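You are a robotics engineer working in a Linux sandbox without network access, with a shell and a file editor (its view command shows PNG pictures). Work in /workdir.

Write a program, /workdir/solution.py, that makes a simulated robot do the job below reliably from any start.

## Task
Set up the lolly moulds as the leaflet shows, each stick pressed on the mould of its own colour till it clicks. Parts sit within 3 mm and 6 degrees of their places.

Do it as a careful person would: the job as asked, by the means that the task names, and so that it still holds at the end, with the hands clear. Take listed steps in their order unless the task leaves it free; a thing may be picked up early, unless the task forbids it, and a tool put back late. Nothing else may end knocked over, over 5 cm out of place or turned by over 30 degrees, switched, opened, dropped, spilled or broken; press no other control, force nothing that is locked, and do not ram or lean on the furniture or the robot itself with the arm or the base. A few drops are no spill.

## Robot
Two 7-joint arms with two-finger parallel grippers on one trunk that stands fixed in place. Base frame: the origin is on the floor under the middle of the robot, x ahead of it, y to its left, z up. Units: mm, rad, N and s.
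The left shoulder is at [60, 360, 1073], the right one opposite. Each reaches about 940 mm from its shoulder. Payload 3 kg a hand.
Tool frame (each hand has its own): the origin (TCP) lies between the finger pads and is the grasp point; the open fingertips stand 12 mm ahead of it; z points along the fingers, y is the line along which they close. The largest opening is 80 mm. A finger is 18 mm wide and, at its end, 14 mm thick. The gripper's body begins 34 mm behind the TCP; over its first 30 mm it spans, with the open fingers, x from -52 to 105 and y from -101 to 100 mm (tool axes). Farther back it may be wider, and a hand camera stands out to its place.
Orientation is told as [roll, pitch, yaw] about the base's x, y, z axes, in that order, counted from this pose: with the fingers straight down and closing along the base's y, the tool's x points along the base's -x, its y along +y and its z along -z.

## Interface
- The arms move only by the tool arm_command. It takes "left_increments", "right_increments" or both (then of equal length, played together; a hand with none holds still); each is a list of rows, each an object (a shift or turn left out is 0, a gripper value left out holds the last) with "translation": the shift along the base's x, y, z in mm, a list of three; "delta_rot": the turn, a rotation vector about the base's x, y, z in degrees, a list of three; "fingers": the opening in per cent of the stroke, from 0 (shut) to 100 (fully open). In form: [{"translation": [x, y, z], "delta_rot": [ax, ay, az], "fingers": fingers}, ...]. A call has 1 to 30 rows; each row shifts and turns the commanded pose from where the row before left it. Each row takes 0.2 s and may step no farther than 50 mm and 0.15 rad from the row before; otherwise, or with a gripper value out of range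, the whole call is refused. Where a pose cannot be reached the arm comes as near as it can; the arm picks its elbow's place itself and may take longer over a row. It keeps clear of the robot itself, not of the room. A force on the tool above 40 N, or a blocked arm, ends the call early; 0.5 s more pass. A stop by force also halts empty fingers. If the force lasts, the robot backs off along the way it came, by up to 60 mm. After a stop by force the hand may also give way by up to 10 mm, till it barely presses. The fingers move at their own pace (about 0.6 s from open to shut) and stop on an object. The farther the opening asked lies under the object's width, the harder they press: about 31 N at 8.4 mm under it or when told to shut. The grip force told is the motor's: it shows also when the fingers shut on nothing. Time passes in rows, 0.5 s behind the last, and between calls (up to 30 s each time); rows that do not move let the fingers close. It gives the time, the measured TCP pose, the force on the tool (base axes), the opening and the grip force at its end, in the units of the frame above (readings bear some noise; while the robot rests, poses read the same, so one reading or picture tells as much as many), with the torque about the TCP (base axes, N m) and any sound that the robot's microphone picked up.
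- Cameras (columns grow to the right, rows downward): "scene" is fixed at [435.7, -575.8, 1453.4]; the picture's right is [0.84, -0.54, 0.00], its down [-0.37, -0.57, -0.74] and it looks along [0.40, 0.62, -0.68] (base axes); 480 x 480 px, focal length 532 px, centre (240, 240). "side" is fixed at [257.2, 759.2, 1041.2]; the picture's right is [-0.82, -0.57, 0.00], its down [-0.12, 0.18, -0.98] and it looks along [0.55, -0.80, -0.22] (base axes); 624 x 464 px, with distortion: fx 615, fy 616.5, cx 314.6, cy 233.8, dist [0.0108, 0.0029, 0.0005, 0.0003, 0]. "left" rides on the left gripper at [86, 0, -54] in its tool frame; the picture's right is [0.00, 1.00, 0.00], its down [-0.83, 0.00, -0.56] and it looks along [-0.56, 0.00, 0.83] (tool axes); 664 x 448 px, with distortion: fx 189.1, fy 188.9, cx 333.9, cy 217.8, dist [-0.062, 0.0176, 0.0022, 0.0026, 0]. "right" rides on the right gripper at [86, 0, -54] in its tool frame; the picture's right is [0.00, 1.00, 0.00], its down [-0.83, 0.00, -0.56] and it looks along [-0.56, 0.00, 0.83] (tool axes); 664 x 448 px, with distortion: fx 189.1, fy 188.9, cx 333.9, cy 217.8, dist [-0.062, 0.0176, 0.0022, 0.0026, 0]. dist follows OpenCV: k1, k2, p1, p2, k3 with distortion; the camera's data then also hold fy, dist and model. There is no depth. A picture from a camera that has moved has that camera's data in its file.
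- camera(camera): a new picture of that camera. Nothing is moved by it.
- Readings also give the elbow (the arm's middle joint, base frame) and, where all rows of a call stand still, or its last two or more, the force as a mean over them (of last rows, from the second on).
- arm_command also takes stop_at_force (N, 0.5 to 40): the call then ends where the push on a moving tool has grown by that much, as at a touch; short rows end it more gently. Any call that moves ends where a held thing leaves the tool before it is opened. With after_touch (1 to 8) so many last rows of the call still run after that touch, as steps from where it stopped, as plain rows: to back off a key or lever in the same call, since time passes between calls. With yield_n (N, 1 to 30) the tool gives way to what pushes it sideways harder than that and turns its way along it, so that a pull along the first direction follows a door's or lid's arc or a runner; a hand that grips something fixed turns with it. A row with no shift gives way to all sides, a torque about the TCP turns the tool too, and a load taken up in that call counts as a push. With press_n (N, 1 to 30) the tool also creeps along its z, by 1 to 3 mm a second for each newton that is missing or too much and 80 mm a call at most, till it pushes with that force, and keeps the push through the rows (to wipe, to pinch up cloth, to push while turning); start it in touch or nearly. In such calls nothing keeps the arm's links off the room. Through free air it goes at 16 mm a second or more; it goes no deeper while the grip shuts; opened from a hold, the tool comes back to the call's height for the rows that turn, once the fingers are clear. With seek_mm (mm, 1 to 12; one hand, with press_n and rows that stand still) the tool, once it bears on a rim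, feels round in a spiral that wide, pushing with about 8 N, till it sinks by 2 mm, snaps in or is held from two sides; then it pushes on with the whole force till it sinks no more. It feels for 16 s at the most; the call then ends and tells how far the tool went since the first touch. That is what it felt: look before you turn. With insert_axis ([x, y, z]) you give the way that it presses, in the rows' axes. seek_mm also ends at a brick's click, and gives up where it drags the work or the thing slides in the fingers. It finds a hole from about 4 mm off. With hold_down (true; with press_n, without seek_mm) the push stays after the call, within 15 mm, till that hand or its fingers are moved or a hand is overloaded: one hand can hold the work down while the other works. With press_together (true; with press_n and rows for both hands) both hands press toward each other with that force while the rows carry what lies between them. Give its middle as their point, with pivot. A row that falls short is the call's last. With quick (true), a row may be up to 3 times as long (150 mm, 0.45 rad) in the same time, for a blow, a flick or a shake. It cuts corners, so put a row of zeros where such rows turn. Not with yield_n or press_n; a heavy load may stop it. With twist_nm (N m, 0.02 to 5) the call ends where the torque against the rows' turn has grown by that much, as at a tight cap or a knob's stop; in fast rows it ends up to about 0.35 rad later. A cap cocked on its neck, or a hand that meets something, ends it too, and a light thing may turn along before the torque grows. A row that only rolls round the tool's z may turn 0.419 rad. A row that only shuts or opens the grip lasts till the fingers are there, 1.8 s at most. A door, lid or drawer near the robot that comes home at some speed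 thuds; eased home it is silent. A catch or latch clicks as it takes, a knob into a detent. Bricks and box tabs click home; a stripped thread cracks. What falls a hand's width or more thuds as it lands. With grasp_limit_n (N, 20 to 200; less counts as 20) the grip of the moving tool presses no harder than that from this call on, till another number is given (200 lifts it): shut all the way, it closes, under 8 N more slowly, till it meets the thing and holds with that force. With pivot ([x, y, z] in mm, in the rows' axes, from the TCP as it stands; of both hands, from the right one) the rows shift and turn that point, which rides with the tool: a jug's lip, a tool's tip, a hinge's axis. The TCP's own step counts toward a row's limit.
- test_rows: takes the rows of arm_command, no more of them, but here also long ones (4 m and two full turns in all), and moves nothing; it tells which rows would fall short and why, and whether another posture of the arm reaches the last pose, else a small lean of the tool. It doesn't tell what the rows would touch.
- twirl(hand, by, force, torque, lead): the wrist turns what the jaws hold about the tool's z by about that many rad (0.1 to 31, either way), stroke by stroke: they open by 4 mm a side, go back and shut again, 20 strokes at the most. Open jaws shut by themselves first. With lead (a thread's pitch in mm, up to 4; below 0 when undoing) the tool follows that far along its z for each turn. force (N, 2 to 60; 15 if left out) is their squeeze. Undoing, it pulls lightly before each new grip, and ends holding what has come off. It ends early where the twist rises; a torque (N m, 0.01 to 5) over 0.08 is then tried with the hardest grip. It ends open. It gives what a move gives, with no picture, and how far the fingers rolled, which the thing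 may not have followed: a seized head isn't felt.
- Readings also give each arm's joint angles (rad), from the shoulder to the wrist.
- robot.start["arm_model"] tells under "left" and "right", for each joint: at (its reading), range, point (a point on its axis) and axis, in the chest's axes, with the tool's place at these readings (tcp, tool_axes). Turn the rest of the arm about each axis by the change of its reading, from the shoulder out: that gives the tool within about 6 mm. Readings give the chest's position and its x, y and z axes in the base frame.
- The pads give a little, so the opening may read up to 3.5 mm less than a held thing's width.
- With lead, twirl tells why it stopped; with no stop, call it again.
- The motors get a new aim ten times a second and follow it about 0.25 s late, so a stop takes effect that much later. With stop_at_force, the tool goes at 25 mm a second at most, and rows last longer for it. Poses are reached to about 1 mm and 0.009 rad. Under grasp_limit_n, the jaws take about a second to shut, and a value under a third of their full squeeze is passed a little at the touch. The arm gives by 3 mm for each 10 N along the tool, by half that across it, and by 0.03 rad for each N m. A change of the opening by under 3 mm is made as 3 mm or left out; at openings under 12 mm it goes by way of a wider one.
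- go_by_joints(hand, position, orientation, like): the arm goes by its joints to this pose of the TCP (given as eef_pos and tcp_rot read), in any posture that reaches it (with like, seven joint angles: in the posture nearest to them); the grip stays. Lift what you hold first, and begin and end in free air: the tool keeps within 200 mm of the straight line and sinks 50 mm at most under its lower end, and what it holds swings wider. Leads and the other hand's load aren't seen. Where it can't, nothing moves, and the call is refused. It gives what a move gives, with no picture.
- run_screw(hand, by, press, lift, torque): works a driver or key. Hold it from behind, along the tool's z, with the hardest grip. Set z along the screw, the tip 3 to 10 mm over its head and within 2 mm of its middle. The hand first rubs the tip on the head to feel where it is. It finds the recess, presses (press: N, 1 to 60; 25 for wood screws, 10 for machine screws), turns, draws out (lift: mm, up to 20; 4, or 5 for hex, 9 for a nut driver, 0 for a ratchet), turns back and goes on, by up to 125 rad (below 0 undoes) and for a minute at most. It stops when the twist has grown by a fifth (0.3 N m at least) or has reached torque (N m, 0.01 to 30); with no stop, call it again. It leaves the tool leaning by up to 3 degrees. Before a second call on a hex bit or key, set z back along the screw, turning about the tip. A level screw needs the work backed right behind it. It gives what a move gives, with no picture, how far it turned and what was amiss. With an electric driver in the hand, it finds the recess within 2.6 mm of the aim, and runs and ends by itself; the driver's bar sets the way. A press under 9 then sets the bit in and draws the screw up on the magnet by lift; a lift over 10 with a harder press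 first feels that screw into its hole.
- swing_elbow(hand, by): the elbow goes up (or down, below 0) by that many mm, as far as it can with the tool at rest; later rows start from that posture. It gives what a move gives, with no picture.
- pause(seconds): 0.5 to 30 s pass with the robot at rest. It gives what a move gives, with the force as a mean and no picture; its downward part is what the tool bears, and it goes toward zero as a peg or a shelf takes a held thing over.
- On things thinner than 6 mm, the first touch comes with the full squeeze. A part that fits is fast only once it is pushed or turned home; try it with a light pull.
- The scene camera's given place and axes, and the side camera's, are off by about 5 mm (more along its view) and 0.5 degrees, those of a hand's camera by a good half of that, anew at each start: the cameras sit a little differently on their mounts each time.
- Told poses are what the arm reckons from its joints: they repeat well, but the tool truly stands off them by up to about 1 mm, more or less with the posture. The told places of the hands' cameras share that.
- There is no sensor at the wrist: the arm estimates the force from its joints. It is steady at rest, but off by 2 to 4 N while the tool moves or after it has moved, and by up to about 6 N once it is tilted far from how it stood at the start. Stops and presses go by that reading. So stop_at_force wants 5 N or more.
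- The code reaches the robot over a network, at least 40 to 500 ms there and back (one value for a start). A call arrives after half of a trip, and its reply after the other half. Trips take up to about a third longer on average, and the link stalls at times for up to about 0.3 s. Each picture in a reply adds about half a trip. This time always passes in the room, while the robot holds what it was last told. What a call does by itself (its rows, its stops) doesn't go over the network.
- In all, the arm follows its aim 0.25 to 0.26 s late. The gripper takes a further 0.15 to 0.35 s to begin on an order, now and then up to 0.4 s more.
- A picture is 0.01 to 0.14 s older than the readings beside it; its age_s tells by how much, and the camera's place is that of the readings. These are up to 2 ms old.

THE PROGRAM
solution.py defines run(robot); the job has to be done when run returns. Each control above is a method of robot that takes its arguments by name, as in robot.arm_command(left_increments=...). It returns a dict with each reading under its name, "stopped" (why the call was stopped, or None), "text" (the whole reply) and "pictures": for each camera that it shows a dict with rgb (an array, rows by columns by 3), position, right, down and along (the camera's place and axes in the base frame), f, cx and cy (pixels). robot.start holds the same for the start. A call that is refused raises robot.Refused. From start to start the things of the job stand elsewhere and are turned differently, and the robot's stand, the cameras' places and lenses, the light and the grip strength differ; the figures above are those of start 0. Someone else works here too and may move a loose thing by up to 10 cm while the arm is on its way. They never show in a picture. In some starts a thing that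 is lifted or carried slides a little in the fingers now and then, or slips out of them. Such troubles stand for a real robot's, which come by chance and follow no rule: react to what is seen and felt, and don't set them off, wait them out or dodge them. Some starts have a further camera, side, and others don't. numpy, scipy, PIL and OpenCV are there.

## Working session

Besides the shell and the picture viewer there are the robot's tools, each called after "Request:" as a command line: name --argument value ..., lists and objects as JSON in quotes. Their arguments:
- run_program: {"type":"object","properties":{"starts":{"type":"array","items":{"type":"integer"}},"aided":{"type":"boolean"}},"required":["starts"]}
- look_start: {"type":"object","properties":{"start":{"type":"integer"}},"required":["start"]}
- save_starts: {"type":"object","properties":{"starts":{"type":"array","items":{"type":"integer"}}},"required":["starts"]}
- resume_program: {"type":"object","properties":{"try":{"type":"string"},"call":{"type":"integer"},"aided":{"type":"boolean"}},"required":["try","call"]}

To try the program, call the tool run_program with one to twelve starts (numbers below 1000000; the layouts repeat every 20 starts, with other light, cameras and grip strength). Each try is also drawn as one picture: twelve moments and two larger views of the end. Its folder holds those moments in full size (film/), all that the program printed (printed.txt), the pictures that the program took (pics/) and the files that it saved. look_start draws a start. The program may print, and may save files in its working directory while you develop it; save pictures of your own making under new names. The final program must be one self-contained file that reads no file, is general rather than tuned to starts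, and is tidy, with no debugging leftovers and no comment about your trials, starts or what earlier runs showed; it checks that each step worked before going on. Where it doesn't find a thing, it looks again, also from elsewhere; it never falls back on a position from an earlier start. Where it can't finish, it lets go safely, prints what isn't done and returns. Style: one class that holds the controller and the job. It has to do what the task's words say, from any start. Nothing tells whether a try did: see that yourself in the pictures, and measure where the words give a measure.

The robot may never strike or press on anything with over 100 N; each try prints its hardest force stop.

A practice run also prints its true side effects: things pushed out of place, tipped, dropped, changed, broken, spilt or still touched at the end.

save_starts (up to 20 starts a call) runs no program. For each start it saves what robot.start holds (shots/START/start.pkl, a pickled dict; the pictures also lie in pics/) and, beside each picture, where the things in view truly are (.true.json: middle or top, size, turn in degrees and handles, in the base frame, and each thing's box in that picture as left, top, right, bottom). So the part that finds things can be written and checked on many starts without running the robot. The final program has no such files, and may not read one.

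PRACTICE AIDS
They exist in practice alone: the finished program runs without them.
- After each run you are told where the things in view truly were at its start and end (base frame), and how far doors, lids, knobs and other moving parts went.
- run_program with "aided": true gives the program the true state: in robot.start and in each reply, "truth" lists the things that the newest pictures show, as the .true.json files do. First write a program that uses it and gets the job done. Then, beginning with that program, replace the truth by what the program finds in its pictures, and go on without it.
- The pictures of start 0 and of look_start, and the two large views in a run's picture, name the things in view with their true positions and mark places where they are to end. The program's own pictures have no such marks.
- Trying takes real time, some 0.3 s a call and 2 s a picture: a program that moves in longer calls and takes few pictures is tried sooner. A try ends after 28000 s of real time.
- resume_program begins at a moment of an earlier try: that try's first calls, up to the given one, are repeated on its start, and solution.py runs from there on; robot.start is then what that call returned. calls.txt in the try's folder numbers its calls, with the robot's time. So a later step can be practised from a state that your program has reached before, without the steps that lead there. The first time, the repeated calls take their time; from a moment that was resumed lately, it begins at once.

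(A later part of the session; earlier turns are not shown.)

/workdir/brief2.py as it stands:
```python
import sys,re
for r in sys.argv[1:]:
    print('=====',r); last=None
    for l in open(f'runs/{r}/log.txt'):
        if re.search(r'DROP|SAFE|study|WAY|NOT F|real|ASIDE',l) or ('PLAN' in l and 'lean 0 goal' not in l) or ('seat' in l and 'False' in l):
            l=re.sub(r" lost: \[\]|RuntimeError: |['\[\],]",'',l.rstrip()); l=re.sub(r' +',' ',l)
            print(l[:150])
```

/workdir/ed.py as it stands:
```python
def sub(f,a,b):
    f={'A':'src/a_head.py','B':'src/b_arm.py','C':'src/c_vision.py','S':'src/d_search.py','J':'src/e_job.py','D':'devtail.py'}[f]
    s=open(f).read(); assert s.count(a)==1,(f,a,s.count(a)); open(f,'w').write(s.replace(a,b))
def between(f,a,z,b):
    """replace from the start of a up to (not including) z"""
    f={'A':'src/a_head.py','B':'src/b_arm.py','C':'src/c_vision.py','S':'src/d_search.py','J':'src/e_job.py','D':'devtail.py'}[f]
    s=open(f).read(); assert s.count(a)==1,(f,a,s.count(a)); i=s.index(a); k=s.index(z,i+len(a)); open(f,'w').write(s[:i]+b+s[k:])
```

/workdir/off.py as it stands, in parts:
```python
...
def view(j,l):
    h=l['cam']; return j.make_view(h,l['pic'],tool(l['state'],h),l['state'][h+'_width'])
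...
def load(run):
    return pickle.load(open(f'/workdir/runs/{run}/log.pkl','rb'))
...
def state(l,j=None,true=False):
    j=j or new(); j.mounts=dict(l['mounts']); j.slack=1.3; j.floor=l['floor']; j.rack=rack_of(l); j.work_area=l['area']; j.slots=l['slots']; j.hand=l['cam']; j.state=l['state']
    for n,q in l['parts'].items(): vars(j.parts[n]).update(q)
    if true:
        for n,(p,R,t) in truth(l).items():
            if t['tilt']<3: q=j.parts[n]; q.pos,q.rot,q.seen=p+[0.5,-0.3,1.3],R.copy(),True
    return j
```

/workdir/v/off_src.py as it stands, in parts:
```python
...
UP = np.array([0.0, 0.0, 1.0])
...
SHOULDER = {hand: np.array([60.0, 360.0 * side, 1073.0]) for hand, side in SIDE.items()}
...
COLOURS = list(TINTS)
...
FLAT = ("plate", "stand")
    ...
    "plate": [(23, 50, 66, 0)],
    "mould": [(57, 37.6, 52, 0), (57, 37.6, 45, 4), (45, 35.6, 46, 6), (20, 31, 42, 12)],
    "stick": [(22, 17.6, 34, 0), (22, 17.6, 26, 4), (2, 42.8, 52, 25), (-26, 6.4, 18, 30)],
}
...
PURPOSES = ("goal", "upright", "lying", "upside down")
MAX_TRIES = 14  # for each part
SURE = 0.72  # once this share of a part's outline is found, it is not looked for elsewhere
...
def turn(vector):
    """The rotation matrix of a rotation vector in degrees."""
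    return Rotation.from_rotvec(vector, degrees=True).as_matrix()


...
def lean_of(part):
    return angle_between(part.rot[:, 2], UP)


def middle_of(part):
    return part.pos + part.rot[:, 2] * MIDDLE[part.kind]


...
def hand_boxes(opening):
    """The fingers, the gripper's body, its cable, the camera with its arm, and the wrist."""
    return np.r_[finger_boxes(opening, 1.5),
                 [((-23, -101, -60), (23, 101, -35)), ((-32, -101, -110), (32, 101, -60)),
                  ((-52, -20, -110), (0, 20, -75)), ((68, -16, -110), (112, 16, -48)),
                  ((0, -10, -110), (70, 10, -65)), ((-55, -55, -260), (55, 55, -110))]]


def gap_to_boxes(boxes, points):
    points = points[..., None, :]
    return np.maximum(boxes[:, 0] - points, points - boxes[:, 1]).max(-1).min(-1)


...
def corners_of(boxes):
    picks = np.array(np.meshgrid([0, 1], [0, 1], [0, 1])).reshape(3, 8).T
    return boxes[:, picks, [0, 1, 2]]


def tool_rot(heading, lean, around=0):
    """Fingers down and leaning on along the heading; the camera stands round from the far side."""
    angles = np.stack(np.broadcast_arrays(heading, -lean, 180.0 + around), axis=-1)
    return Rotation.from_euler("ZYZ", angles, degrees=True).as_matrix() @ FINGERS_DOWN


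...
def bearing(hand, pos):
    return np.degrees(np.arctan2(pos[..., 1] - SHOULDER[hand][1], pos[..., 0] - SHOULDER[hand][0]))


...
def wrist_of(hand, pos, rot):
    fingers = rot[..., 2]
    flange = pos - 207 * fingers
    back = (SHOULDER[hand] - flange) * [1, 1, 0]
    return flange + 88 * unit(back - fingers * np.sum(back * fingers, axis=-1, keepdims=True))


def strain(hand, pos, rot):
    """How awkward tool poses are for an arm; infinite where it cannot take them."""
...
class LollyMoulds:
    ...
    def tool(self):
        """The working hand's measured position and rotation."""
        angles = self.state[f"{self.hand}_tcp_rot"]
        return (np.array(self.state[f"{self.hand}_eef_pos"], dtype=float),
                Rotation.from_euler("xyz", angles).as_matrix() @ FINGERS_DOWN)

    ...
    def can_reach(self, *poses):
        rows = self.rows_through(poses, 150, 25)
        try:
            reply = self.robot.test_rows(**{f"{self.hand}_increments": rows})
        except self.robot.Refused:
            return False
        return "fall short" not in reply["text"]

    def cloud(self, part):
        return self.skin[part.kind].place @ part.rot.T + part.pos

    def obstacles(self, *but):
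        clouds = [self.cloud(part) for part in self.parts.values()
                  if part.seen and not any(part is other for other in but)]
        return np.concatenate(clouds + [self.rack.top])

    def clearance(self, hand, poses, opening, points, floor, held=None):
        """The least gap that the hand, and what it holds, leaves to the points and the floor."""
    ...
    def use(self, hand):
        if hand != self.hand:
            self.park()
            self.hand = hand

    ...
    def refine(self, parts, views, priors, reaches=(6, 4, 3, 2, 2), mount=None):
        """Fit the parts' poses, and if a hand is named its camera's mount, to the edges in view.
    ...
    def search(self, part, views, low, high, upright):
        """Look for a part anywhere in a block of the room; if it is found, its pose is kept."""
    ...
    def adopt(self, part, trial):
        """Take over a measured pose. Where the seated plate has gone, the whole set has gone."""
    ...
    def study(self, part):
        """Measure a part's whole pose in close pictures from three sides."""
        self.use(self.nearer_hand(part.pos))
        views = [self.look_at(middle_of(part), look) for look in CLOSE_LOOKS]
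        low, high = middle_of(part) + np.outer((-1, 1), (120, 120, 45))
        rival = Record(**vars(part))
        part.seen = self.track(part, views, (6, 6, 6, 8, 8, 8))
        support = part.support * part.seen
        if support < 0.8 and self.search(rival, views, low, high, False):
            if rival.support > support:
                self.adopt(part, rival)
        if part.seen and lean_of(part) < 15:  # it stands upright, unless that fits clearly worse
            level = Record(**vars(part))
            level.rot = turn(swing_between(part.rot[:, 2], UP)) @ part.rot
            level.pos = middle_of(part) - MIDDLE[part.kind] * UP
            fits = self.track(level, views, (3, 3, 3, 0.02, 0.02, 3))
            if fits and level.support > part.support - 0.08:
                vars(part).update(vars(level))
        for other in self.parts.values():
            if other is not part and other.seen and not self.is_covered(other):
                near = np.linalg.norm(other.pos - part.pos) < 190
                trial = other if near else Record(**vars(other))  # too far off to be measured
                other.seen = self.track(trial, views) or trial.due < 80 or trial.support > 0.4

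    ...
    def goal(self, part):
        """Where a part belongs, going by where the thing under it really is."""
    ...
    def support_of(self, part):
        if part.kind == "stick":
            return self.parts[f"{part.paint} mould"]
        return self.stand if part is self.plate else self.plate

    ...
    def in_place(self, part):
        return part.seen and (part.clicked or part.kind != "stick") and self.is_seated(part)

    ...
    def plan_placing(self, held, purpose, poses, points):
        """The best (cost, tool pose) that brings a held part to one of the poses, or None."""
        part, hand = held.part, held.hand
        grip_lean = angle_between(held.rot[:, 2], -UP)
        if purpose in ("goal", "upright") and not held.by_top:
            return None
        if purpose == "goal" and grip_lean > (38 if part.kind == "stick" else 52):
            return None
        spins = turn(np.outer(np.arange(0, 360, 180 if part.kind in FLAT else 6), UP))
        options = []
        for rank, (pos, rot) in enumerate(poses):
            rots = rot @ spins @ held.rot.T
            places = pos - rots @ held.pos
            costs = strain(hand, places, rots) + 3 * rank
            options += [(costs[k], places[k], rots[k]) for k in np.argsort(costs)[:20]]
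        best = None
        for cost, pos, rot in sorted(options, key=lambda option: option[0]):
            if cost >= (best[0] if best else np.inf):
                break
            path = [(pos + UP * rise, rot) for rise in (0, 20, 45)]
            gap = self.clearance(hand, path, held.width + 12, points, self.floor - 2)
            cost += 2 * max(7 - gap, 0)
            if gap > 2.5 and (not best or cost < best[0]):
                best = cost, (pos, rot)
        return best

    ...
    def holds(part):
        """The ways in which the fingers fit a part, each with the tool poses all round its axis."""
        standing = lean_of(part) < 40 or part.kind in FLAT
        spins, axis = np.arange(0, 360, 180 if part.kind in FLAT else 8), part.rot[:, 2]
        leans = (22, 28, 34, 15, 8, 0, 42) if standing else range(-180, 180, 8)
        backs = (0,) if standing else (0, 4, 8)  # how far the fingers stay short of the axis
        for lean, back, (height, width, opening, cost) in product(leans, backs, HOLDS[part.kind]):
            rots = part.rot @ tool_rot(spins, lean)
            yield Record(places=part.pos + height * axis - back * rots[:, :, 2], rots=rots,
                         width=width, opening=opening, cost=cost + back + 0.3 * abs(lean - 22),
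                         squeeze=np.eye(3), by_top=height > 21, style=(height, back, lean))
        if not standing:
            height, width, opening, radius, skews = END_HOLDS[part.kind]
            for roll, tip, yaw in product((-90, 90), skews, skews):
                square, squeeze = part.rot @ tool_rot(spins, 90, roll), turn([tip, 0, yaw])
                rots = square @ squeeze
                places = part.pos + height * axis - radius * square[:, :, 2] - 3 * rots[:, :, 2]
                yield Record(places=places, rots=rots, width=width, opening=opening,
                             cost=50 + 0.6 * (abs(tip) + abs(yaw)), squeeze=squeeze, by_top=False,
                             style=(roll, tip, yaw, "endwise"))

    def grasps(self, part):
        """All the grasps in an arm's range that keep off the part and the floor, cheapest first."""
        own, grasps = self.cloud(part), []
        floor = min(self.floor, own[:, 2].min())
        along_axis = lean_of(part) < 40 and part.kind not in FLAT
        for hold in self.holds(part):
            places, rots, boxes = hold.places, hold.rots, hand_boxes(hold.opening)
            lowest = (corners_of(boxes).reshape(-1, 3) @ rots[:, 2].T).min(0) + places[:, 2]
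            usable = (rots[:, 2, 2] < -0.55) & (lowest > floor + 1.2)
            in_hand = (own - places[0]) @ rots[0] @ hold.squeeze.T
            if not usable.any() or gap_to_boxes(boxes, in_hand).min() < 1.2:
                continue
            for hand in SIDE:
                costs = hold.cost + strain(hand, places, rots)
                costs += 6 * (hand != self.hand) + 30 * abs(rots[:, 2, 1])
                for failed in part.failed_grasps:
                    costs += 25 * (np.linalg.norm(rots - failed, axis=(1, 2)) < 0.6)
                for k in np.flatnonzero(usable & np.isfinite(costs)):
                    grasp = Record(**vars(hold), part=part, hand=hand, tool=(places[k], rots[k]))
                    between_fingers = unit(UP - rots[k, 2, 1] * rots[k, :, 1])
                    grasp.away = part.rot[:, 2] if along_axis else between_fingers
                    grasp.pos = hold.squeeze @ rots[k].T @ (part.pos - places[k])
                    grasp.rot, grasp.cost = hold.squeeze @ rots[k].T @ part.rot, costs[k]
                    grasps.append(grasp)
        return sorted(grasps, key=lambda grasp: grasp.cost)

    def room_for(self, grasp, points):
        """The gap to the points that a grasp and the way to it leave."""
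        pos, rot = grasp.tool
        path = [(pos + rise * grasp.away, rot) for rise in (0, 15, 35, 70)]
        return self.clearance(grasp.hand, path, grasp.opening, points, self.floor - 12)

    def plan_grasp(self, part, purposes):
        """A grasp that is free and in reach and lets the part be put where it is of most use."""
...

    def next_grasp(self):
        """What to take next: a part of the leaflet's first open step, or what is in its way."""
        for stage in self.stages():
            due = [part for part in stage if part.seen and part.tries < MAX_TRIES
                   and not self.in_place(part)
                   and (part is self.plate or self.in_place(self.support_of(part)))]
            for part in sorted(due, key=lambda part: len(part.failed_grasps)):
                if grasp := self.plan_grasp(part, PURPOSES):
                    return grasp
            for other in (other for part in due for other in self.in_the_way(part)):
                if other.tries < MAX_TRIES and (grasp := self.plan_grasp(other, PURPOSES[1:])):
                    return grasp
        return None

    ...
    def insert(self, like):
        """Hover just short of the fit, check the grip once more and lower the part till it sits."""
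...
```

```bash
cd /workdir && python brief2.py 022_start17 022_start16 022_start9 022_start11 022_start15 | cut -c1-130 | grep -v "^\[[0-9]*\] study.*mould" | head -150
```

```text
===== 022_start17
270 DROP yellow mould 2
275 SAFE the yellow mould left the fingers
309 study 65 True yellow mould 0.3 0.2 0.3 lean 0.0/0 s0.98/242
351 DROP red mould 2
356 SAFE the red mould left the fingers
389 study 82 True red mould 0. 0.5 -0.6 lean 84.3/85 s0.98/187
389 PLAN red mould 843. 326. 743. lean 84 goal left 57 4 52 open 52 roll -83 tilt 32 1.8s
404 ASIDE 817. 324. 790. 4. -52. 0. -174.
426 study 90 True red mould -0.1 -0.1 0.4 lean 0.0/0 s0.96/226
560 DROP green stick 27
570 SAFE the green stick left the fingers
606 study 128 True green stick 0.3 0.6 0.2 lean 117.5/116 s0.89/168
606 PLAN green stick 814. -112. 751. lean 118 goal right -90 36 20 endwise open 28 roll -78 tilt 8 2.6s
617 SAFE the hand met something on its way to the green stick
653 study 136 True green stick -0.1 0.6 -0.1 lean 117.4/116 s0.87/169
697 DROP red stick 9
704 SAFE the red stick left the fingers
872 NOT FOUND red stick
1043 NOT FOUND red stick
1043 PLAN green stick 814. -112. 751. lean 117 goal right 90 -36 20 endwise open 28 roll 110 tilt 14 2.4s
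1057 SAFE the green stick is caught
1103 study 211 True green stick 0. -0.3 -0.2 lean 116.9/115 s0.91/196 lost: red stick
1103 PLAN green stick 818. -105. 751. lean 117 goal right -90 36 20 endwise open 28 roll -46 tilt 12 3.4s
1114 SAFE the hand met something on its way to the green stick
1152 study 219 True green stick 0.6 -0.2 -0.1 lean 117.1/115 s0.92/200 lost: red stick
1152 PLAN green stick 818. -105. 751. lean 117 goal right 90 -36 -20 endwise open 28 roll 82 tilt 10 2.8s
1162 SAFE timeError: the right hand was stopped: stopped in row 1 (right hand): the force on the tool passed its limit at 40 N (th
1203 study 227 True green stick 0.2 -0.2 0.1 lean 116.6/115 s0.88/203 lost: red stick
1203 PLAN green stick 819. -103. 751. lean 117 goal right -90 36 0 endwise open 28 roll -82 tilt 15 4.1s
1216 SAFE the hand met something on its way to the green stick
1251 study 235 True green stick 0.2 -0. 0.1 lean 116.4/115 s0.90/202 lost: red stick
1251 PLAN green stick 819. -103. 751. lean 116 goal right 90 -36 0 endwise open 28 roll 106 tilt 23 2.6s
1262 SAFE the hand met something on its way to the green stick
1304 study 243 True green stick -0.1 -0.1 0.5 lean 117.0/115 s0.86/205 lost: red stick
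1304 PLAN green stick 819. -103. 751. lean 117 goal right -90 36 20 endwise open 28 roll -53 tilt 17 3.0s
1316 SAFE the hand met something on its way to the green stick
1353 study 251 True green stick 0.1 -0.2 0.5 lean 116.6/115 s0.88/205 lost: red stick
1353 PLAN green stick 819. -103. 751. lean 117 goal right -90 36 0 endwise open 28 roll -82 tilt 9 2.8s
1365 SAFE the hand met something on its way to the green stick
1401 study 259 True green stick 0.2 -0.2 0.3 lean 116.8/115 s0.89/206 lost: red stick
1401 PLAN green stick 819. -103. 751. lean 117 goal right 90 -36 0 endwise open 28 roll 110 tilt 22 2.9s
1412 SAFE the hand met something on its way to the green stick
1453 study 267 True green stick 0.5 0. 0.3 lean 117.0/115 s0.88/203 lost: red stick
1453 PLAN green stick 818. -103. 751. lean 117 goal right -90 36 20 endwise open 28 roll -50 tilt 15 2.7s
1468 SAFE the fingers did not close well on the green stick
1505 study 276 True green stick 0.1 0.5 -0.3 lean 116.8/115 s0.89/187 lost: red stick
1505 PLAN green stick 822. -97. 750. lean 117 goal right -90 36 0 endwise open 28 roll -54 tilt 17 3.0s
1517 SAFE the hand met something on its way to the green stick
1554 study 284 True green stick 0.6 0.4 0.4 lean 116.7/115 s0.89/187 lost: red stick
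1554 PLAN green stick 821. -97. 751. lean 117 goal right 90 -20 -20 endwise open 28 roll 110 tilt 30 3.2s
1569 ASIDE 641. 130. 772. 44. -9. 0. -75.
1601 study 292 True green stick -0.2 -0. -0.7 lean 115.5/115 s0.96/244 lost: red stick
1601 PLAN green stick 646. 147. 750. lean 115 goal left 22 8 -60 open 34 roll -139 tilt 55 11.6s
1623 ASIDE 746. -26. 850. -50. -34. 0. -27.
1651 study 300 True green stick -0.5 -0.6 -0.2 lean 0.0/1 s0.99/100 lost: red stick
1668 SAFE NoneType: None
1678 real 2010 pics 304
===== 022_start16
197 DROP blue mould 4
203 SAFE the blue mould left the fingers
235 study 48 True blue mould -0.5 -0.2 -0. lean 0.0/0 s0.99/266
317 DROP red mould 3
322 SAFE the red mould left the fingers
354 study 79 True red mould 0. 0.5 -0.1 lean 0.0/0 s0.98/209
396 DROP purple stick 18
403 SAFE the purple stick left the fingers
437 study 96 True purple stick 0.3 -0.3 0. lean 0.0/1 s0.88/136
534 DROP green stick 5
540 SAFE the green stick left the fingers
573 study 127 True green stick -0.2 0.5 0.5 lean 116.6/115 s0.93/199
573 PLAN green stick 811. -105. 751. lean 117 goal right -90 36 0 endwise open 28 roll -84 tilt 11 2.7s
585 SAFE the hand met something on its way to the green stick
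620 study 135 True green stick 0.4 0.4 0.4 lean 116.5/115 s0.91/199
673 PLAN green stick 811. -105. 751. lean 116 goal right 90 -36 0 endwise open 28 roll 103 tilt 21 3.6s
689 SAFE the hand met something on its way to the green stick
730 study 157 True green stick 0.3 0.5 0.2 lean 116.4/115 s0.93/203
730 PLAN green stick 811. -105. 751. lean 116 goal right 90 -36 0 endwise open 28 roll 91 tilt 10 2.7s
740 SAFE the hand met something on its way to the green stick
780 study 165 True green stick 0.3 0.6 0.7 lean 116.4/115 s0.92/199
780 PLAN green stick 811. -105. 751. lean 116 goal right -90 36 20 endwise open 28 roll -57 tilt 17 2.9s
793 SAFE the green stick left the fingers
830 study 174 True green stick 0.4 0.8 0.4 lean 116.6/115 s0.88/192
830 PLAN green stick 825. -105. 751. lean 117 goal right -90 36 0 endwise open 28 roll -58 tilt 14 2.8s
842 SAFE the hand met something on its way to the green stick
877 study 182 True green stick 0.1 0.7 0.3 lean 116.7/115 s0.87/190
877 PLAN green stick 825. -105. 751. lean 117 goal right -90 36 0 endwise open 28 roll -57 tilt 16 2.6s
888 SAFE the hand met something on its way to the green stick
924 study 190 True green stick 0.9 1. 0.4 lean 116.9/115 s0.95/189
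924 PLAN green stick 824. -105. 751. lean 117 goal right -90 36 -20 endwise open 28 roll -84 tilt 9 2.6s
936 SAFE the hand met something on its way to the green stick
971 study 198 True green stick 0.3 -0.1 0.3 lean 116.9/115 s0.91/195
971 PLAN green stick 824. -105. 751. lean 117 goal right -90 36 20 endwise open 28 roll -35 tilt 17 2.5s
985 SAFE the fingers did not close well on the green stick
1022 study 207 True green stick 0.4 0.7 -0.3 lean 115.0/115 s0.92/207
1022 PLAN green stick 841. -110. 751. lean 115 goal right 90 -20 0 endwise open 28 roll -202 tilt 17 2.1s
1039 ASIDE 643. 135. 772. 37. -11. 0. -72.
1068 study 215 True green stick -0.1 0.1 -1.1 lean 114.8/115 s0.96/246
1068 PLAN green stick 644. 149. 750. lean 115 goal left 22 8 84 open 34 roll 40 tilt 31 10.9s
1082 PLAN green stick 650. 150. 750. lean 115 goal left 22 8 84 open 34 roll 40 tilt 31 11.3s
1090 PLAN green stick 645. 149. 750. lean 114 goal left 22 8 84 open 34 roll 40 tilt 30 11.3s
1105 ASIDE 737. -32. 850. 9. -83. 0. -144.
1133 study 227 True green stick 2.8 -0.1 -0.7 lean 0.0/0 s1.00/93
1168 SAFE NoneType: None
1176 real 1367 pics 236
===== 022_start9
123 DROP plate 8
130 SAFE the plate left the fingers
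166 study 27 True plate -0.4 1.3 -0.4 lean 5.0/5 yaw 0.0 s1.00/663
166 PLAN plate 654. 17. 734. lean 5 goal left 23 0 22 open 66 roll -154 tilt 27 0.8s
254 DROP blue mould 5
259 SAFE the blue mould left the fingers
292 study 58 True blue mould -0.3 1.4 0.1 lean 0.0/0 s0.98/249
354 DROP yellow mould 0
359 SAFE the yellow mould left the fingers
392 study 82 True yellow mould -0.5 1.1 0.1 lean 0.0/0 s0.99/247
457 DROP purple stick 18
465 SAFE the purple stick left the fingers
498 study 106 True purple stick 1. 0. 1.2 lean 116.0/115 s0.93/222
498 PLAN purple stick 715. -101. 752. lean 116 goal right 90 0 0 endwise open 28 roll -97 tilt 28 5.9s
515 ASIDE 642. 131. 771. 42. -10. 0. -74.
540 study 114 True purple stick -0.6 1.3 -0.9 lean 115.0/115 s0.97/240
554 PLAN purple stick 646. 149. 750. lean 115 goal right 22 8 -60 open 34 roll -153 tilt 55 16.5s
566 ASIDE 816. -37. 851. 40. -45. 0. -18.
593 study 122 True purple stick -0.5 -0.7 -0.6 lean 0.0/1 s0.99/101
688 DROP green stick 6
694 SAFE the green stick left the fingers
727 study 151 True green stick 0.7 0.3 0.8 lean 38.4/39 s0.92/159
727 PLAN green stick 733. -107. 765. lean 38 NONE 1.6s
758 PLAN green stick 733. -107. 765. lean 38 NONE 1.4s
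784 PLAN green stick 733. -107. 765. lean 38 NONE 1.4s
784 WAY green stick 0.4s
796 SAFE NoneType: None
804 real 977 pics 169
===== 022_start11
157 DROP purple mould 2
163 SAFE the purple mould left the fingers
197 study 34 True purple mould 0.8 0.2 -0.4 lean 85.4/85 s0.97/218
197 PLAN purple mould 784. 178. 744. lean 85 goal left 57 8 -36 open 52 roll -176 tilt 49 2.8s
213 SAFE the left hand fell short of its aim
247 study 41 True purple mould 0.8 0.3 -0.4 lean 85.6/85 s0.95/220
296 DROP blue mould 1
301 SAFE the blue mould left the fingers
337 study 60 True blue mould 0.8 0.6 0.3 lean 84.1/85 s0.98/183
337 PLAN blue mould 848. 268. 744. lean 84 goal left 45 8 84 open 46 roll -70 tilt 10 3.1s
352 ASIDE 678. 304. 762. 11. 6. -0. 25.
380 study 68 True blue mould -0.2 -0. -0.5 lean 85.0/85 s0.84/240
380 PLAN blue mould 720. 321. 744. lean 85 goal left 57 0 -36 open 52 roll -152 tilt 49 1.0s
414 PLAN purple mould 784. 178. 744. lean 85 goal left 57 8 52 open 45 roll 7 tilt 34 2.7s
567 DROP orange stick 14
```

```bash
cd /workdir && grep -n "" runs/022_start16/log.txt | sed -n '/\[573\] PLAN/,/\[585\] SAFE/p;/\[673\] PLAN/,/\[689\] SAFE/p;/\[730\] PLAN/,/\[740\] SAFE/p;/\[830\] PLAN/,/\[842\] SAFE/p' | cut -c1-200
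cat > t23.py <<'E'
from off import *
import sys
L=load(sys.argv[1]); i=int(sys.argv[2]); l=L[i]; style=eval(sys.argv[4])
j=state(l); q=j.parts[sys.argv[3]]; 
pos,rot=j.tool(); print('tool',pos,rot.round(2),'part',q.pos.round(1),q.rot[:,2].round(2))
gs=[g for g in j.grasps(q) if g.style==style and g.hand==l['cam']]
g=min(gs,key=lambda g:np.linalg.norm(g.tool[1]-rot)); print('grasp',g.tool[0].round(1),g.away.round(2))
own=j.fine[q.kind].place@q.rot.T+q.pos
for rise in (0,3,6,9,12,15,20,25):
    loc=(own-g.tool[0]-rise*g.away)@g.tool[1]; d=gap_to_boxes(hand_boxes(g.opening),loc)
    pts=j.obstacles(q); lo=(pts-g.tool[0]-rise*g.away)@g.tool[1]; e=gap_to_boxes(hand_boxes(g.opening),lo)
    print(rise,'own',d.min().round(1),loc[d.argmin()].round(),'others',e.min().round(1),pts[e.argmin()].round(),lo[e.argmin()].round())
E
python t23.py 022_start16 129 'green stick' "(-90,36,0,'endwise')"
```

```text
165:[573] PLAN green stick [ 811. -105.  751.] lean 117 goal right [-90, 36, 0, 'endwise'] open 28 roll -84 tilt 11 2.7s
166:[580]   follow 128 True green stick [0.1 0.7 0.5] lean 116.6/115 s0.94/62 moved 0.3
167:[582]   follow 129 True green stick [-0.5  1.3  0.5] lean 116.4/115 s0.95/41 moved 0.8
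168:[584]    cmd None stopped in row 4 (right hand): the force on the tool changed by as much as was asked; the  [ 818.7 -105.4  779.6] [1.0, 0.4, -0.7]
169:[585]    cmd None stopped in row 1 (right hand): the force on the tool changed by as much as was asked; the  [ 821.  -105.1  778.1] [0.6, 1.2, -1.3]
170:[585] SAFE RuntimeError: the hand met something on its way to the green stick
195:[673] PLAN green stick [ 811. -105.  751.] lean 116 goal right [90, -36, 0, 'endwise'] open 28 roll 103 tilt 21 3.6s
196:[685]   follow 150 True green stick [0.5 0.2 0.4] lean 116.3/115 s0.95/80 moved 0.8
197:[686]   follow 151 True green stick [ 0.9 -0.1  0.4] lean 116.2/115 s0.92/66 moved 0.4
198:[688]    cmd None stopped in row 4 (right hand): the force on the tool changed by as much as was asked; the  [ 821.3 -112.4  777. ] [1.9, -0.7, -0.2]
199:[689] SAFE RuntimeError: the hand met something on its way to the green stick
202:[730] PLAN green stick [ 811. -105.  751.] lean 116 goal right [90, -36, 0, 'endwise'] open 28 roll 91 tilt 10 2.7s
203:[736]   follow 158 True green stick [0.4 0.4 0.2] lean 116.3/115 s0.92/62 moved 0.2
204:[737]   follow 159 True green stick [ 0.7 -0.4  0.2] lean 116.2/115 s0.95/42 moved 0.9
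205:[739]    cmd None stopped in row 4 (right hand): the force on the tool changed by as much as was asked; the  [ 818.7 -102.1  778.6] [1.7, 0.2, -1.0]
206:[740]    cmd None stopped in row 1 (right hand): the force on the tool changed by as much as was asked; the  [ 818.3 -102.4  778.7] [1.3, 0.3, 0.5]
207:[740] SAFE RuntimeError: the hand met something on its way to the green stick
219:[830] PLAN green stick [ 825. -105.  751.] lean 117 goal right [-90, 36, 0, 'endwise'] open 28 roll -58 tilt 14 2.8s
220:[837]   follow 175 True green stick [0.8 0.7 0.4] lean 116.7/115 s0.91/58 moved 0.4
221:[838]   follow 176 True green stick [0.6 1.3 0.4] lean 116.5/115 s0.97/35 moved 0.7
222:[840]    cmd None stopped in row 4 (right hand): the force on the tool changed by as much as was asked; the  [ 832.4 -110.9  779. ] [1.7, 0.5, -2.1]
223:[842]    cmd None stopped in row 1 (right hand): the force on the tool changed by as much as was asked; the  [ 832.7 -110.4  778.6] [0.5, 1.7, -0.9]
224:[842] SAFE RuntimeError: the hand met something on its way to the green stick
tool [ 816.2 -106.6  803.2] [[ 0.23 -0.97  0.12]
 [-0.97 -0.21  0.15]
 [-0.12 -0.15 -0.98]] part [ 811.4 -105.1  751.2] [ 0.86  0.25 -0.45]
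grasp [ 821.  -105.6  773.1] [-0.15 -0.03  0.99]
0 own -2.7 [-0. 22.  9.] others 6.9 [ 721. -157.  781.] [ 27. 106. -28.]
3 own -0.8 [ 0. 27.  9.] others 7.7 [ 778. -135.  781.] [ 19.  46. -14.]
6 own -0.3 [ 1. 27. 12.] others 7.8 [847. -81. 767.] [-17. -29.  19.]
9 own 2.7 [ 1. 27. 15.] others 8.0 [847. -81. 772.] [-17. -30.  17.]
12 own 4.2 [ 1. 32. 14.] others 8.3 [847. -81. 772.] [-17. -30.  20.]
15 own 5.0 [ 2. 32. 17.] others 9.9 [836. -81. 772.] [-19. -20.  22.]
20 own 9.2 [ 2. 37. 18.] others 11.7 [ 778. -135.  781.] [21. 46.  2.]
25 own 11.3 [ 3. 37. 23.] others 12.3 [ 778. -135.  781.] [21. 46.  7.]
```

View /workdir/v/leaf0.png

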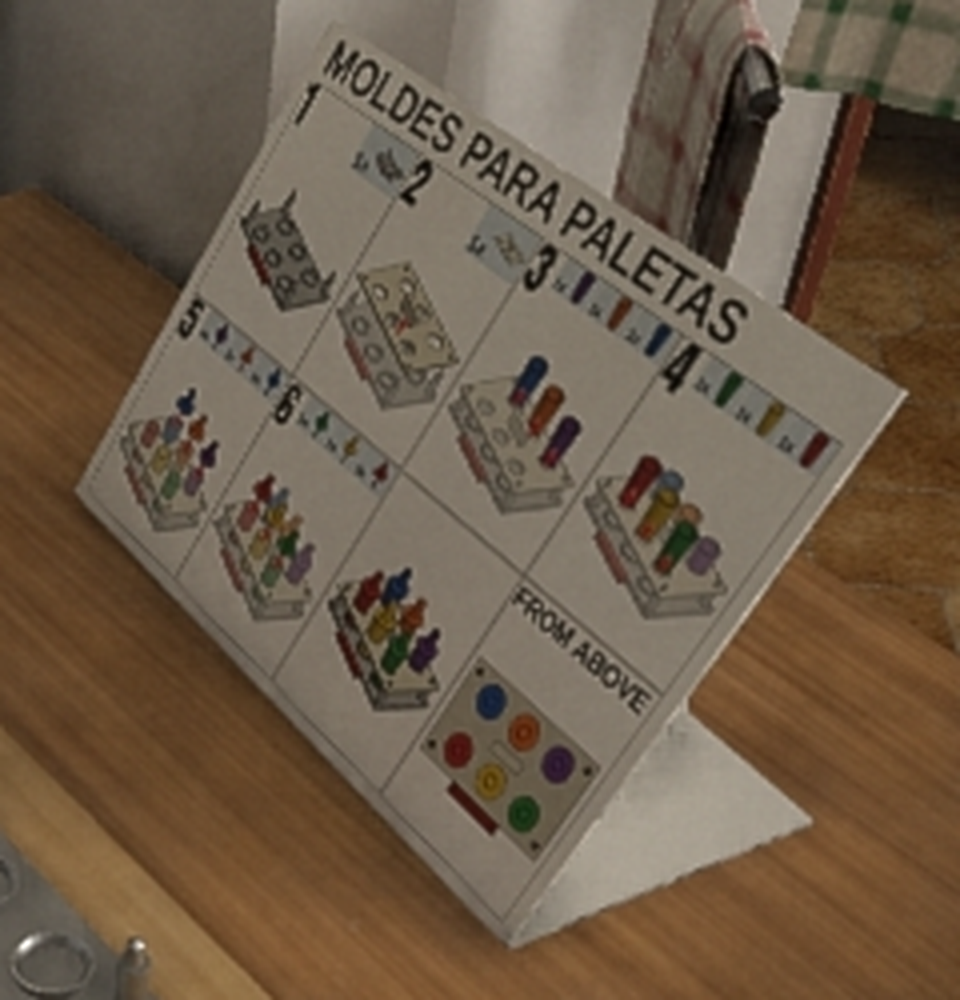

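```bash
cd /workdir && python - <<'E'
from ed import *
sub('A','''    "mould": [(57, 37.6, 52, 0), (57, 37.6, 45, 4), (45, 35.6, 46, 6), (20, 31, 42, 12)],
''','''    "mould": [(57, 37.6, 52, 0), (57, 37.6, 45, 4), (61, 37.8, 52, 2), (45, 35.6, 46, 6),
              (20, 31, 42, 12)],
''')
sub('J','''        best = None
        for cost, pos, rot in sorted(options''','''        best, least_gap = None, 0.5 if self.held else 2.5  # a plan leaves room for a poor grip
        for cost, pos, rot in sorted(options''')
sub('J','if gap > 2.5 and (not best','if gap > least_gap and (not best')
sub('J','sorted(due, key=lambda part: len(part.failed_grasps))','sorted(due, key=lambda part: len(part.failed_grasps) // 3)')
sub('J','''            in_hand = (own - places[0]) @ rots[0] @ hold.squeeze.T
''','''            in_hand = (own - places[0]) @ rots[0] @ [np.eye(3), hold.squeeze.T]
''')
E
python - <<'E'
import sys; sys.path.insert(0,'/workdir')
import os; os.chdir('/workdir')
from off import *
for run,i,name in (('022_start14',47,'orange mould'),('022_start16',128,'green stick'),('022_start16',175,'green stick'),('022_start16',208,'green stick'),('022_start17',128,'green stick'),('022_start17',285,'green stick'),('022_start9',107,'purple stick'),('022_start9',152,'green stick')):
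    L=load(run); j=state(L[i]); q=j.parts[name]; q.failed_grasps=[]; j.use=lambda h:None; j.can_reach=lambda *a:True
    t=time.time(); g=j.plan_grasp(q,PURPOSES); print(run,i,q.pos.round(),g and (g.hand,g.style,g.opening,j.room_for(g,j.obstacles(q))),round(time.time()-t,1))
E
grep -n "NONE\|study.*stick" runs/022_start11/log.txt runs/022_start15/log.txt runs/022_start13/log.txt runs/022_start14/log.txt | cut -c1-170
```

```text
022_start14 47 [714. 320. 730.] ('left', (61, 0, 22), 52, np.float64(30.0)) 0.8
022_start16 128 [ 811. -105.  751.] None 1.1
022_start16 175 [ 825. -105.  751.] None 1.1
022_start16 208 [ 841. -110.  751.] ('right', (90, -20, 0, 'endwise'), 28, np.float64(7.7198879313344655)) 0.8
022_start17 128 [ 814. -113.  750.] None 1.0
022_start17 285 [821. -97. 751.] ('right', (90, -20, -20, 'endwise'), 28, np.float64(5.684206216139128)) 1.1
022_start9 107 [ 715. -101.  752.] ('right', (90, 0, 0, 'endwise'), 28, np.float64(4.109886202690527)) 2.4
022_start9 152 [ 733. -107.  765.] None 1.2
runs/022_start11/log.txt:150:[610]   study 120 True orange stick [ 0.4 -0.6  0.7] lean 116.1/116 s0.94/186 lost: []
runs/022_start11/log.txt:151:[610] PLAN orange stick [ 851. -105.  751.] lean 116 NONE 0.9s
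runs/022_start11/log.txt:161:[675]   study 130 True blue stick [-0.2  0.1  0.3] lean 115.0/115 s0.94/211 lost: []
runs/022_start11/log.txt:162:[675] PLAN orange stick [ 851. -105.  751.] lean 116 NONE 0.9s
runs/022_start11/log.txt:171:[720]   study 138 True blue stick [ 0.8  0.6 -0.5] lean 115.7/115 s0.97/242 lost: []
runs/022_start11/log.txt:172:[720] PLAN orange stick [ 851. -104.  751.] lean 116 NONE 0.9s
runs/022_start11/log.txt:180:[773]   study 146 True blue stick [1.5 0.3 0.1] lean 0.0/1 s1.00/100 lost: []
runs/022_start11/log.txt:181:[773] PLAN orange stick [ 851. -104.  751.] lean 116 NONE 0.9s
runs/022_start11/log.txt:190:[800] PLAN orange stick [ 851. -104.  751.] lean 116 NONE 0.9s
runs/022_start11/log.txt:204:[833] PLAN orange stick [ 851. -104.  751.] lean 116 NONE 1.4s
runs/022_start11/log.txt:217:[862] PLAN orange stick [ 851. -104.  751.] lean 116 NONE 0.9s
runs/022_start11/log.txt:230:[890] PLAN orange stick [ 850. -104.  751.] lean 116 NONE 0.9s
runs/022_start15/log.txt:142:[534]   study 113 True orange stick [-0.1 -0.5  0.5] lean 117.0/115 s0.88/185 lost: []
runs/022_start15/log.txt:143:[534] PLAN orange stick [848. -97. 751.] lean 117 NONE 0.9s
runs/022_start15/log.txt:156:[570] PLAN orange stick [849. -96. 751.] lean 117 NONE 1.0s
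runs/022_start15/log.txt:170:[601] PLAN orange stick [849. -96. 751.] lean 117 NONE 0.9s
runs/022_start15/log.txt:192:[964]   study 185 False yellow stick [375.6 -66.5 800. ] lean 19.6/66 s0.00/159 lost: ['yellow stick']
runs/022_start15/log.txt:194:[982] PLAN orange stick [849. -96. 751.] lean 117 NONE 1.0s
runs/022_start15/log.txt:207:[1015] PLAN orange stick [848. -96. 751.] lean 117 NONE 0.9s
runs/022_start13/log.txt:43:[188] PLAN purple mould [1002.   57.  734.] lean 85 NONE 0.9s
runs/022_start13/log.txt:54:[215] PLAN purple mould [1002.   57.  734.] lean 85 NONE 0.5s
runs/022_start13/log.txt:65:[238] PLAN purple mould [1002.   57.  734.] lean 85 NONE 0.5s
runs/022_start13/log.txt:77:[262] PLAN purple mould [1002.   57.  734.] lean 85 NONE 0.5s
runs/022_start13/log.txt:88:[309] PLAN purple mould [1002.   57.  734.] lean 85 NONE 0.5s
runs/022_start13/log.txt:100:[338] PLAN purple mould [1002.   57.  734.] lean 85 NONE 0.5s
runs/022_start13/log.txt:112:[361] PLAN purple mould [1002.   57.  734.] lean 85 NONE 0.5s
runs/022_start13/log.txt:123:[416]   study 89 True orange stick [-0.4  0.1  0.9] lean 115.1/115 s0.92/236 lost: []
runs/022_start13/log.txt:124:[416] PLAN purple mould [1002.   57.  734.] lean 85 NONE 0.7s
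runs/022_start13/log.txt:134:[456]   study 97 True orange stick [ 0.3 -0.5 -0.3] lean 115.0/115 s0.96/247 lost: []
runs/022_start13/log.txt:135:[456] PLAN purple mould [1002.   57.  734.] lean 85 NONE 0.7s
runs/022_start13/log.txt:146:[500]   study 105 True orange stick [-1.5 -2.1 11.9] lean 163.6/1 s0.81/80 lost: []
runs/022_start13/log.txt:147:[500] PLAN purple mould [1002.   57.  734.] lean 85 NONE 0.6s
runs/022_start13/log.txt:156:[563]   study 113 True orange stick [-0.6 -0.5  0.5] lean 0.0/0 s1.00/111 lost: []
runs/022_start13/log.txt:157:[563] PLAN purple mould [1002.   57.  734.] lean 85 NONE 0.7s
runs/022_start13/log.txt:170:[595] PLAN purple mould [1002.   57.  734.] lean 85 NONE 0.5s
runs/022_start13/log.txt:182:[630] PLAN purple mould [1002.   57.  734.] lean 85 NONE 0.6s
runs/022_start13/log.txt:193:[682]   study 137 True green stick [-1.  -0.7  0.8] lean 44.8/45 s0.93/179 lost: []
runs/022_start13/log.txt:194:[682] PLAN purple mould [1002.   57.  734.] lean 85 NONE 0.5s
runs/022_start13/log.txt:203:[724]   study 145 True green stick [-1.5  0.5 -0.9] lean 0.0/1 s0.98/102 lost: []
runs/022_start13/log.txt:204:[724] PLAN purple mould [1002.   57.  734.] lean 85 NONE 0.5s
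runs/022_start13/log.txt:214:[748] PLAN purple mould [1002.   57.  734.] lean 85 NONE 0.6s
runs/022_start13/log.txt:227:[772] PLAN purple mould [1002.   57.  734.] lean 85 NONE 0.8s
runs/022_start13/log.txt:240:[797] PLAN purple mould [1002.   57.  734.] lean 85 NONE 0.6s
runs/022_start14/log.txt:220:[1064]   study 201 True purple stick [ 0.  -1.1  0.4] lean 115.2/115 s0.95/210 lost: []
runs/022_start14/log.txt:229:[1110]   study 209 True purple stick [ 0.4 -0.6 -0.1] lean 114.9/115 s0.97/248 lost: []
runs/022_start14/log.txt:237:[1159]   study 217 True purple stick [-1.2  0.5 13.3] lean 171.7/1 s0.86/87 lost: []
runs/022_start14/log.txt:244:[1229]   study 226 True purple stick [-1.8 -1.3 -0.5] lean 0.0/0 s1.00/96 lost: []
```

```bash
cd /workdir && python - <<'E'
from ed import *
sub('J','standing = lean_of(part) < 40 or part.kind in FLAT','standing = lean_of(part) < 20 or part.kind in FLAT')
sub('J','along_axis = lean_of(part) < 40 and part.kind not in FLAT','along_axis = lean_of(part) < 20 and part.kind not in FLAT')
E
cat > t24.py <<'E'
from off import *
import re,sys
L=load('022_start9'); j=state(L[152]); q=j.parts['green stick']; q.failed_grasps=[]; j.use=lambda h:None; j.can_reach=lambda *a:True
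g=j.plan_grasp(q,PURPOSES); print(q.rot[:,2].round(2),g and (g.hand,g.style,g.opening,j.room_for(g,j.obstacles(q))))
for run in sys.argv[1:]:
    L=load(run)
    for line in open(f'runs/{run}/log.txt'):
        m=re.search(r'study (\d+) \w+ (\w+ stick)',line)
        if not m: continue
        i=int(m.group(1)); j=state(L[i])
        for l in L[:24]: view(j,l)
        out=[]
        for vs in ([view(j,l) for l in L[i-2:i+1]],[view(j,l) for l in L[i-5:i-2]]):
          for c in COLOURS:
            p=j.parts[c+' stick']
            if p.clicked or not j.in_place(j.support_of(p)): continue
            t=Record(**vars(p)); t.pos,t.rot=j.goal(p); 
            j.refine([t],vs,[(t.pos,t.rot,np.eye(3),(9,9,9,10,10,10))],(8,6,4,3,3,3))
            if t.support>0.45: out.append((c,round(t.support,2),t.due,round(lean_of(t)),round(t.pos[2]-j.goal(p)[0][2],1)))
        print(run,i,m.group(2),re.search(r'lean \S+ \S+',line).group(0),*[' '.join(map(str,o))+';' for o in out],flush=True)
E
python t24.py 022_start13 022_start14 022_start9 022_start11
```

```text
[-0.08 -0.62  0.78] ('right', (22, 0, 20), 34, np.float64(3.357615589537213))
022_start13 89 orange stick lean 115.1/115 s0.92/236
022_start13 97 orange stick lean 115.0/115 s0.96/247
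022_start13 105 orange stick lean 163.6/1 s0.81/80 orange 1.0 86 1 0.2; yellow 0.68 62 14 -9.1; blue 0.48 65 7 -12.0;
022_start13 113 orange stick lean 0.0/0 s1.00/111 orange 1.0 108 0 -0.8; orange 0.96 112 1 -0.7;
022_start13 137 green stick lean 44.8/45 s0.93/179
022_start13 145 green stick lean 0.0/1 s0.98/102 green 0.98 99 1 19.4;
022_start14 201 purple stick lean 115.2/115 s0.95/210
022_start14 209 purple stick lean 114.9/115 s0.97/248
022_start14 217 purple stick lean 171.7/1 s0.86/87 yellow 0.58 62 25 -9.6; green 0.6 67 9 -15.4; blue 0.53 60 14 -16.7; purple 0.98 97 1 1.9;
022_start14 226 purple stick lean 0.0/0 s1.00/96 purple 0.99 96 1 2.3; purple 0.94 104 1 2.3;
022_start9 106 purple stick lean 116.0/115 s0.93/222
022_start9 114 purple stick lean 115.0/115 s0.97/240
022_start9 122 purple stick lean 0.0/1 s0.99/101 purple 0.98 101 1 21.4;
022_start9 151 green stick lean 38.4/39 s0.92/159
022_start11 120 orange stick lean 116.1/116 s0.94/186
022_start11 130 blue stick lean 115.0/115 s0.94/211
022_start11 138 blue stick lean 115.7/115 s0.97/242
022_start11 146 blue stick lean 0.0/1 s1.00/100 red 0.47 47 18 -16.9; blue 1.0 101 1 19.4;
```

```bash
cd /workdir && python - <<'E'
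from ed import *
sub('S','''        rival = Record(**vars(part))
        part.seen = self.track(part, views, (6, 6, 6, 8, 8, 8))
        support = part.support * part.seen
        if support < 0.8 and self.search(rival, views, low, high, False):
            if rival.support > support:
                self.adopt(part, rival)
''','''        rival, home = Record(**vars(part)), Record(**vars(part))
        part.seen = self.track(part, views, (6, 6, 6, 8, 8, 8))
        support = part.support * part.seen
        if support < 0.8 and self.search(rival, views, low, high, False):
            if rival.support > support:
                self.adopt(part, rival)
        if part.kind == "stick":  # on the mould of its colour, its paint does not give it away
            home.pos, home.rot = self.goal(part)
            self.track(home, views, (6, 6, 6, 8, 8, 8))
            if home.due > 40 and home.support > max(part.support * part.seen, 0.85):
                self.adopt(part, home)
''')
sub('J','''    def next_grasp(self):
''','''    def plan_stroke(self, part):
        """A level stroke of a finger that draws a part to where it can be taken better."""
        hand = "left" if part.pos[1] > 0 else "right"
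        middle, own, points = middle_of(part), self.cloud(part), self.obstacles(part)
        beside = points[points[:, 2] > own[:, 2].min() + 3, :2]

        def merit(way):
            track = middle[:2] + np.outer((0.3, 0.6, 1), way[:2])
            room = np.linalg.norm(beside[:, None] - track, axis=2).min(0, initial=40)
            outside = -min(cv2.pointPolygonTest(self.work_area, tuple(track[-1]), True), 0)
            return 3 * room.mean() - 3 * outside - np.linalg.norm(track[-1] - SHOULDER[hand][:2])

        ways = STROKE * turn(np.outer(np.arange(0, 360, 10), UP))[:, :, 0]
        for way, opening in product(sorted(ways, key=merit, reverse=True)[:4], (4, 40, 76)):
            draw = self.rng.uniform((-90, 0, 0, 0.4, -12), (90, 50, 360, 1.2, 24), (1500, 5)).T
            rots = tool_rot(bearing(hand, middle) + draw[0], draw[1], draw[2])
            places = middle - np.outer(draw[3], way) + np.outer(draw[4], UP)
            places += rots[:, :, 1] * np.sign(rots[:, :, 1] @ way)[:, None] * opening / 2
            costs = strain(hand, places, rots) + 0.5 * draw[4]
            for k in np.argsort(costs)[:np.isfinite(costs).sum()]:
                pos, rot = places[k], rots[k]
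                path = [(pos + share * way, rot) for share in (0.2, 0.4, 0.6, 0.8, 1)]
                stroke = Record(part=part, hand=hand, tool=(pos, rot), opening=opening, away=UP,
                                way=way)
                if (self.room_for(stroke, own) > 3 and self.room_for(stroke, points) > 3
                        and self.clearance(hand, path, opening, points, self.floor) > 3
                        and self.clearance(hand, path[1:2], opening, own, self.floor) < -4):
                    self.use(hand)
                    if self.can_reach((pos + 75 * UP, rot), (pos, rot), path[-1]):
                        return stroke
        return None

    def next_grasp(self):
''')
sub('A','''MAX_TRIES = 14''','''STROKE = 50.0  # how far a finger draws a part that cannot be taken where it lies
MAX_TRIES = 14''')
E
cat > t25.py <<'E'
from off import *
for run,i,name in (('022_start16',128,'green stick'),('022_start16',175,'green stick'),('022_start17',128,'green stick'),('022_start11',121,'orange stick'),('022_start11',147,'orange stick'),('022_start15',114,'orange stick'),('022_start13',36,'purple mould')):
    L=load(run); j=state(L[i]); q=j.parts[name]; q.failed_grasps=[]; j.use=lambda h:None; j.can_reach=lambda *a:True
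    t=time.time(); g=j.plan_stroke(q); print(run,i,q.pos.round(),q.rot[:,2].round(2),g and (g.hand,g.opening,g.way.round(),g.tool[0].round(),g.tool[1][:,2].round(2),g.tool[1][:,1].round(2)),round(time.time()-t,1),flush=True)
E
python t25.py
```

```text
022_start16 128 [ 811. -105.  751.] [ 0.86  0.26 -0.45] None 3.8
022_start16 175 [ 825. -105.  751.] [ 0.89 -0.11 -0.45] None 2.8
022_start17 128 [ 814. -113.  750.] [ 0.79  0.4  -0.47] ('right', 76, array([-47.,  17.,   0.]), array([ 804., -113.,  754.]), array([ 0.04, -0.01, -1.  ]), array([-0.99,  0.12, -0.04])) 4.1
022_start11 121 [ 851. -105.  751.] [ 0.65  0.62 -0.44] None 0.8
022_start11 147 [ 851. -104.  751.] [ 0.64  0.63 -0.44] None 0.8
022_start15 114 [848. -97. 751.] [ 0.81  0.37 -0.45] None 0.8
022_start13 36 [1002.   57.  734.] [-1.   -0.03  0.08] None 0.0
```

```bash
cd /workdir && cat > t26.py <<'E'
from off import *
from scipy.optimize import differential_evolution
for run,i,name in (('022_start16',128,'green stick'),('022_start11',147,'orange stick'),('022_start15',114,'orange stick')):
    L=load(run); j=state(L[i]); q=j.parts[name]; hand='right'
    middle,own,points=middle_of(q),j.cloud(q),j.obstacles(q); points=points[np.linalg.norm(points-middle,axis=1)<260]
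    for seed in range(3):
        def parts(x):
            rot=tool_rot(x[0],x[1],x[2]); way=turn(UP*x[6])[:,0]*40; o=x[7]
            pos=middle+x[3:6]
            st=np.linalg.norm(wrist_of(hand,pos,rot)-SHOULDER[hand])
            path=[(pos+s*way,rot) for s in (0,.5,1)]
            B=hand_boxes(o)
            g=[gap_to_boxes(B,(own-pos-r*UP)@rot).min() for r in (0,20)]
            return [min(g),min(gap_to_boxes(B,(points-p)@rot).min() for p,_ in path),(corners_of(B).reshape(-1,3)@rot[2]).min()+pos[2]-j.floor,(708-st)+3,-1-min(gap_to_boxes(B,(own-pos-s*way)@rot).min() for s in (.3,.45,.6))+0],pos,rot,way
        r=differential_evolution(lambda x:-min(parts(x)[0]),[(-70,100),(0,70),(0,360),(-40,60),(-40,40),(-15,40),(165,195),(4,78)],seed=seed,maxiter=60,popsize=10,polish=False)
        g,pos,rot,way=parts(r.x); print(run,middle.round(),np.round(g,1),r.x.round(),pos.round(),rot[:,2].round(2),rot[:,1].round(2),flush=True)
E
time python t26.py
```

```text
022_start16 [ 818. -103.  748.] [ 6.6  8.2 27.7 12.7  6. ] [ 98.   4. 174. -19.  -2.  23. 190.  66.] [ 799. -105.  771.] [-0.01  0.06 -1.  ] [-1.   -0.04  0.01]
022_start16 [ 818. -103.  748.] [ 3.7  3.7 34.3 61.2  4.2] [ 57.  17. 186. -29.  -2.  32. 187.  14.] [ 789. -105.  779.] [ 0.16  0.24 -0.96] [-0.89  0.46 -0.03]
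022_start16 [ 818. -103.  748.] [ 9.4  6.7 24.9 19.2  6. ] [  6.   2. 269. -18.  -7.  22. 168.  74.] [ 800. -111.  769.] [ 0.04  0.   -1.  ] [-0.99 -0.1  -0.04]
022_start11 [856. -99. 748.] [ 5.5  3.6 28.6  3.4  3.3] [ 86.  43. 349. -18.  -0.  33. 176.  77.] [838. -99. 781.] [ 0.04  0.68 -0.74] [ 0.97 -0.21 -0.13]
022_start11 [856. -99. 748.] [ 5.   4.3 31.8  4.6  3.2] [ 43.  49.   5.  49. -18.  32. 186.  50.] [ 905. -117.  780.] [ 0.55  0.52 -0.66] [ 0.73 -0.68  0.07]
022_start11 [856. -99. 748.] [ 4.8  5.  21.3  5.8  4.7] [-58.  16. 326. -34. -25.  23. 175.  45.] [ 822. -123.  771.] [ 0.15 -0.24 -0.96] [-0.99  0.01 -0.16]
022_start15 [854. -94. 748.] [ 6.1  5.8 28.9 19.4  5.6] [ 21.  22.  50.  13. -37.  36. 167.  45.] [ 867. -130.  783.] [ 0.36  0.14 -0.92] [ 0.89 -0.35  0.29]
022_start15 [854. -94. 748.] [ 5.7  7.4 33.6 10.8  5.6] [ 91.  20. 356. -35. -22.  31. 171.  27.] [ 820. -116.  779.] [-0.    0.34 -0.94] [ 1.   -0.06 -0.02]
022_start15 [854. -94. 748.] [ 7.5  5.8 26.4  8.9  6. ] [ 77.  36. 346. -10.   9.  31. 179.  68.] [844. -85. 779.] [ 0.14  0.58 -0.8 ] [ 0.9  -0.42 -0.15]
real	5m3.192s
user	4m47.268s
sys	0m15.206s
```

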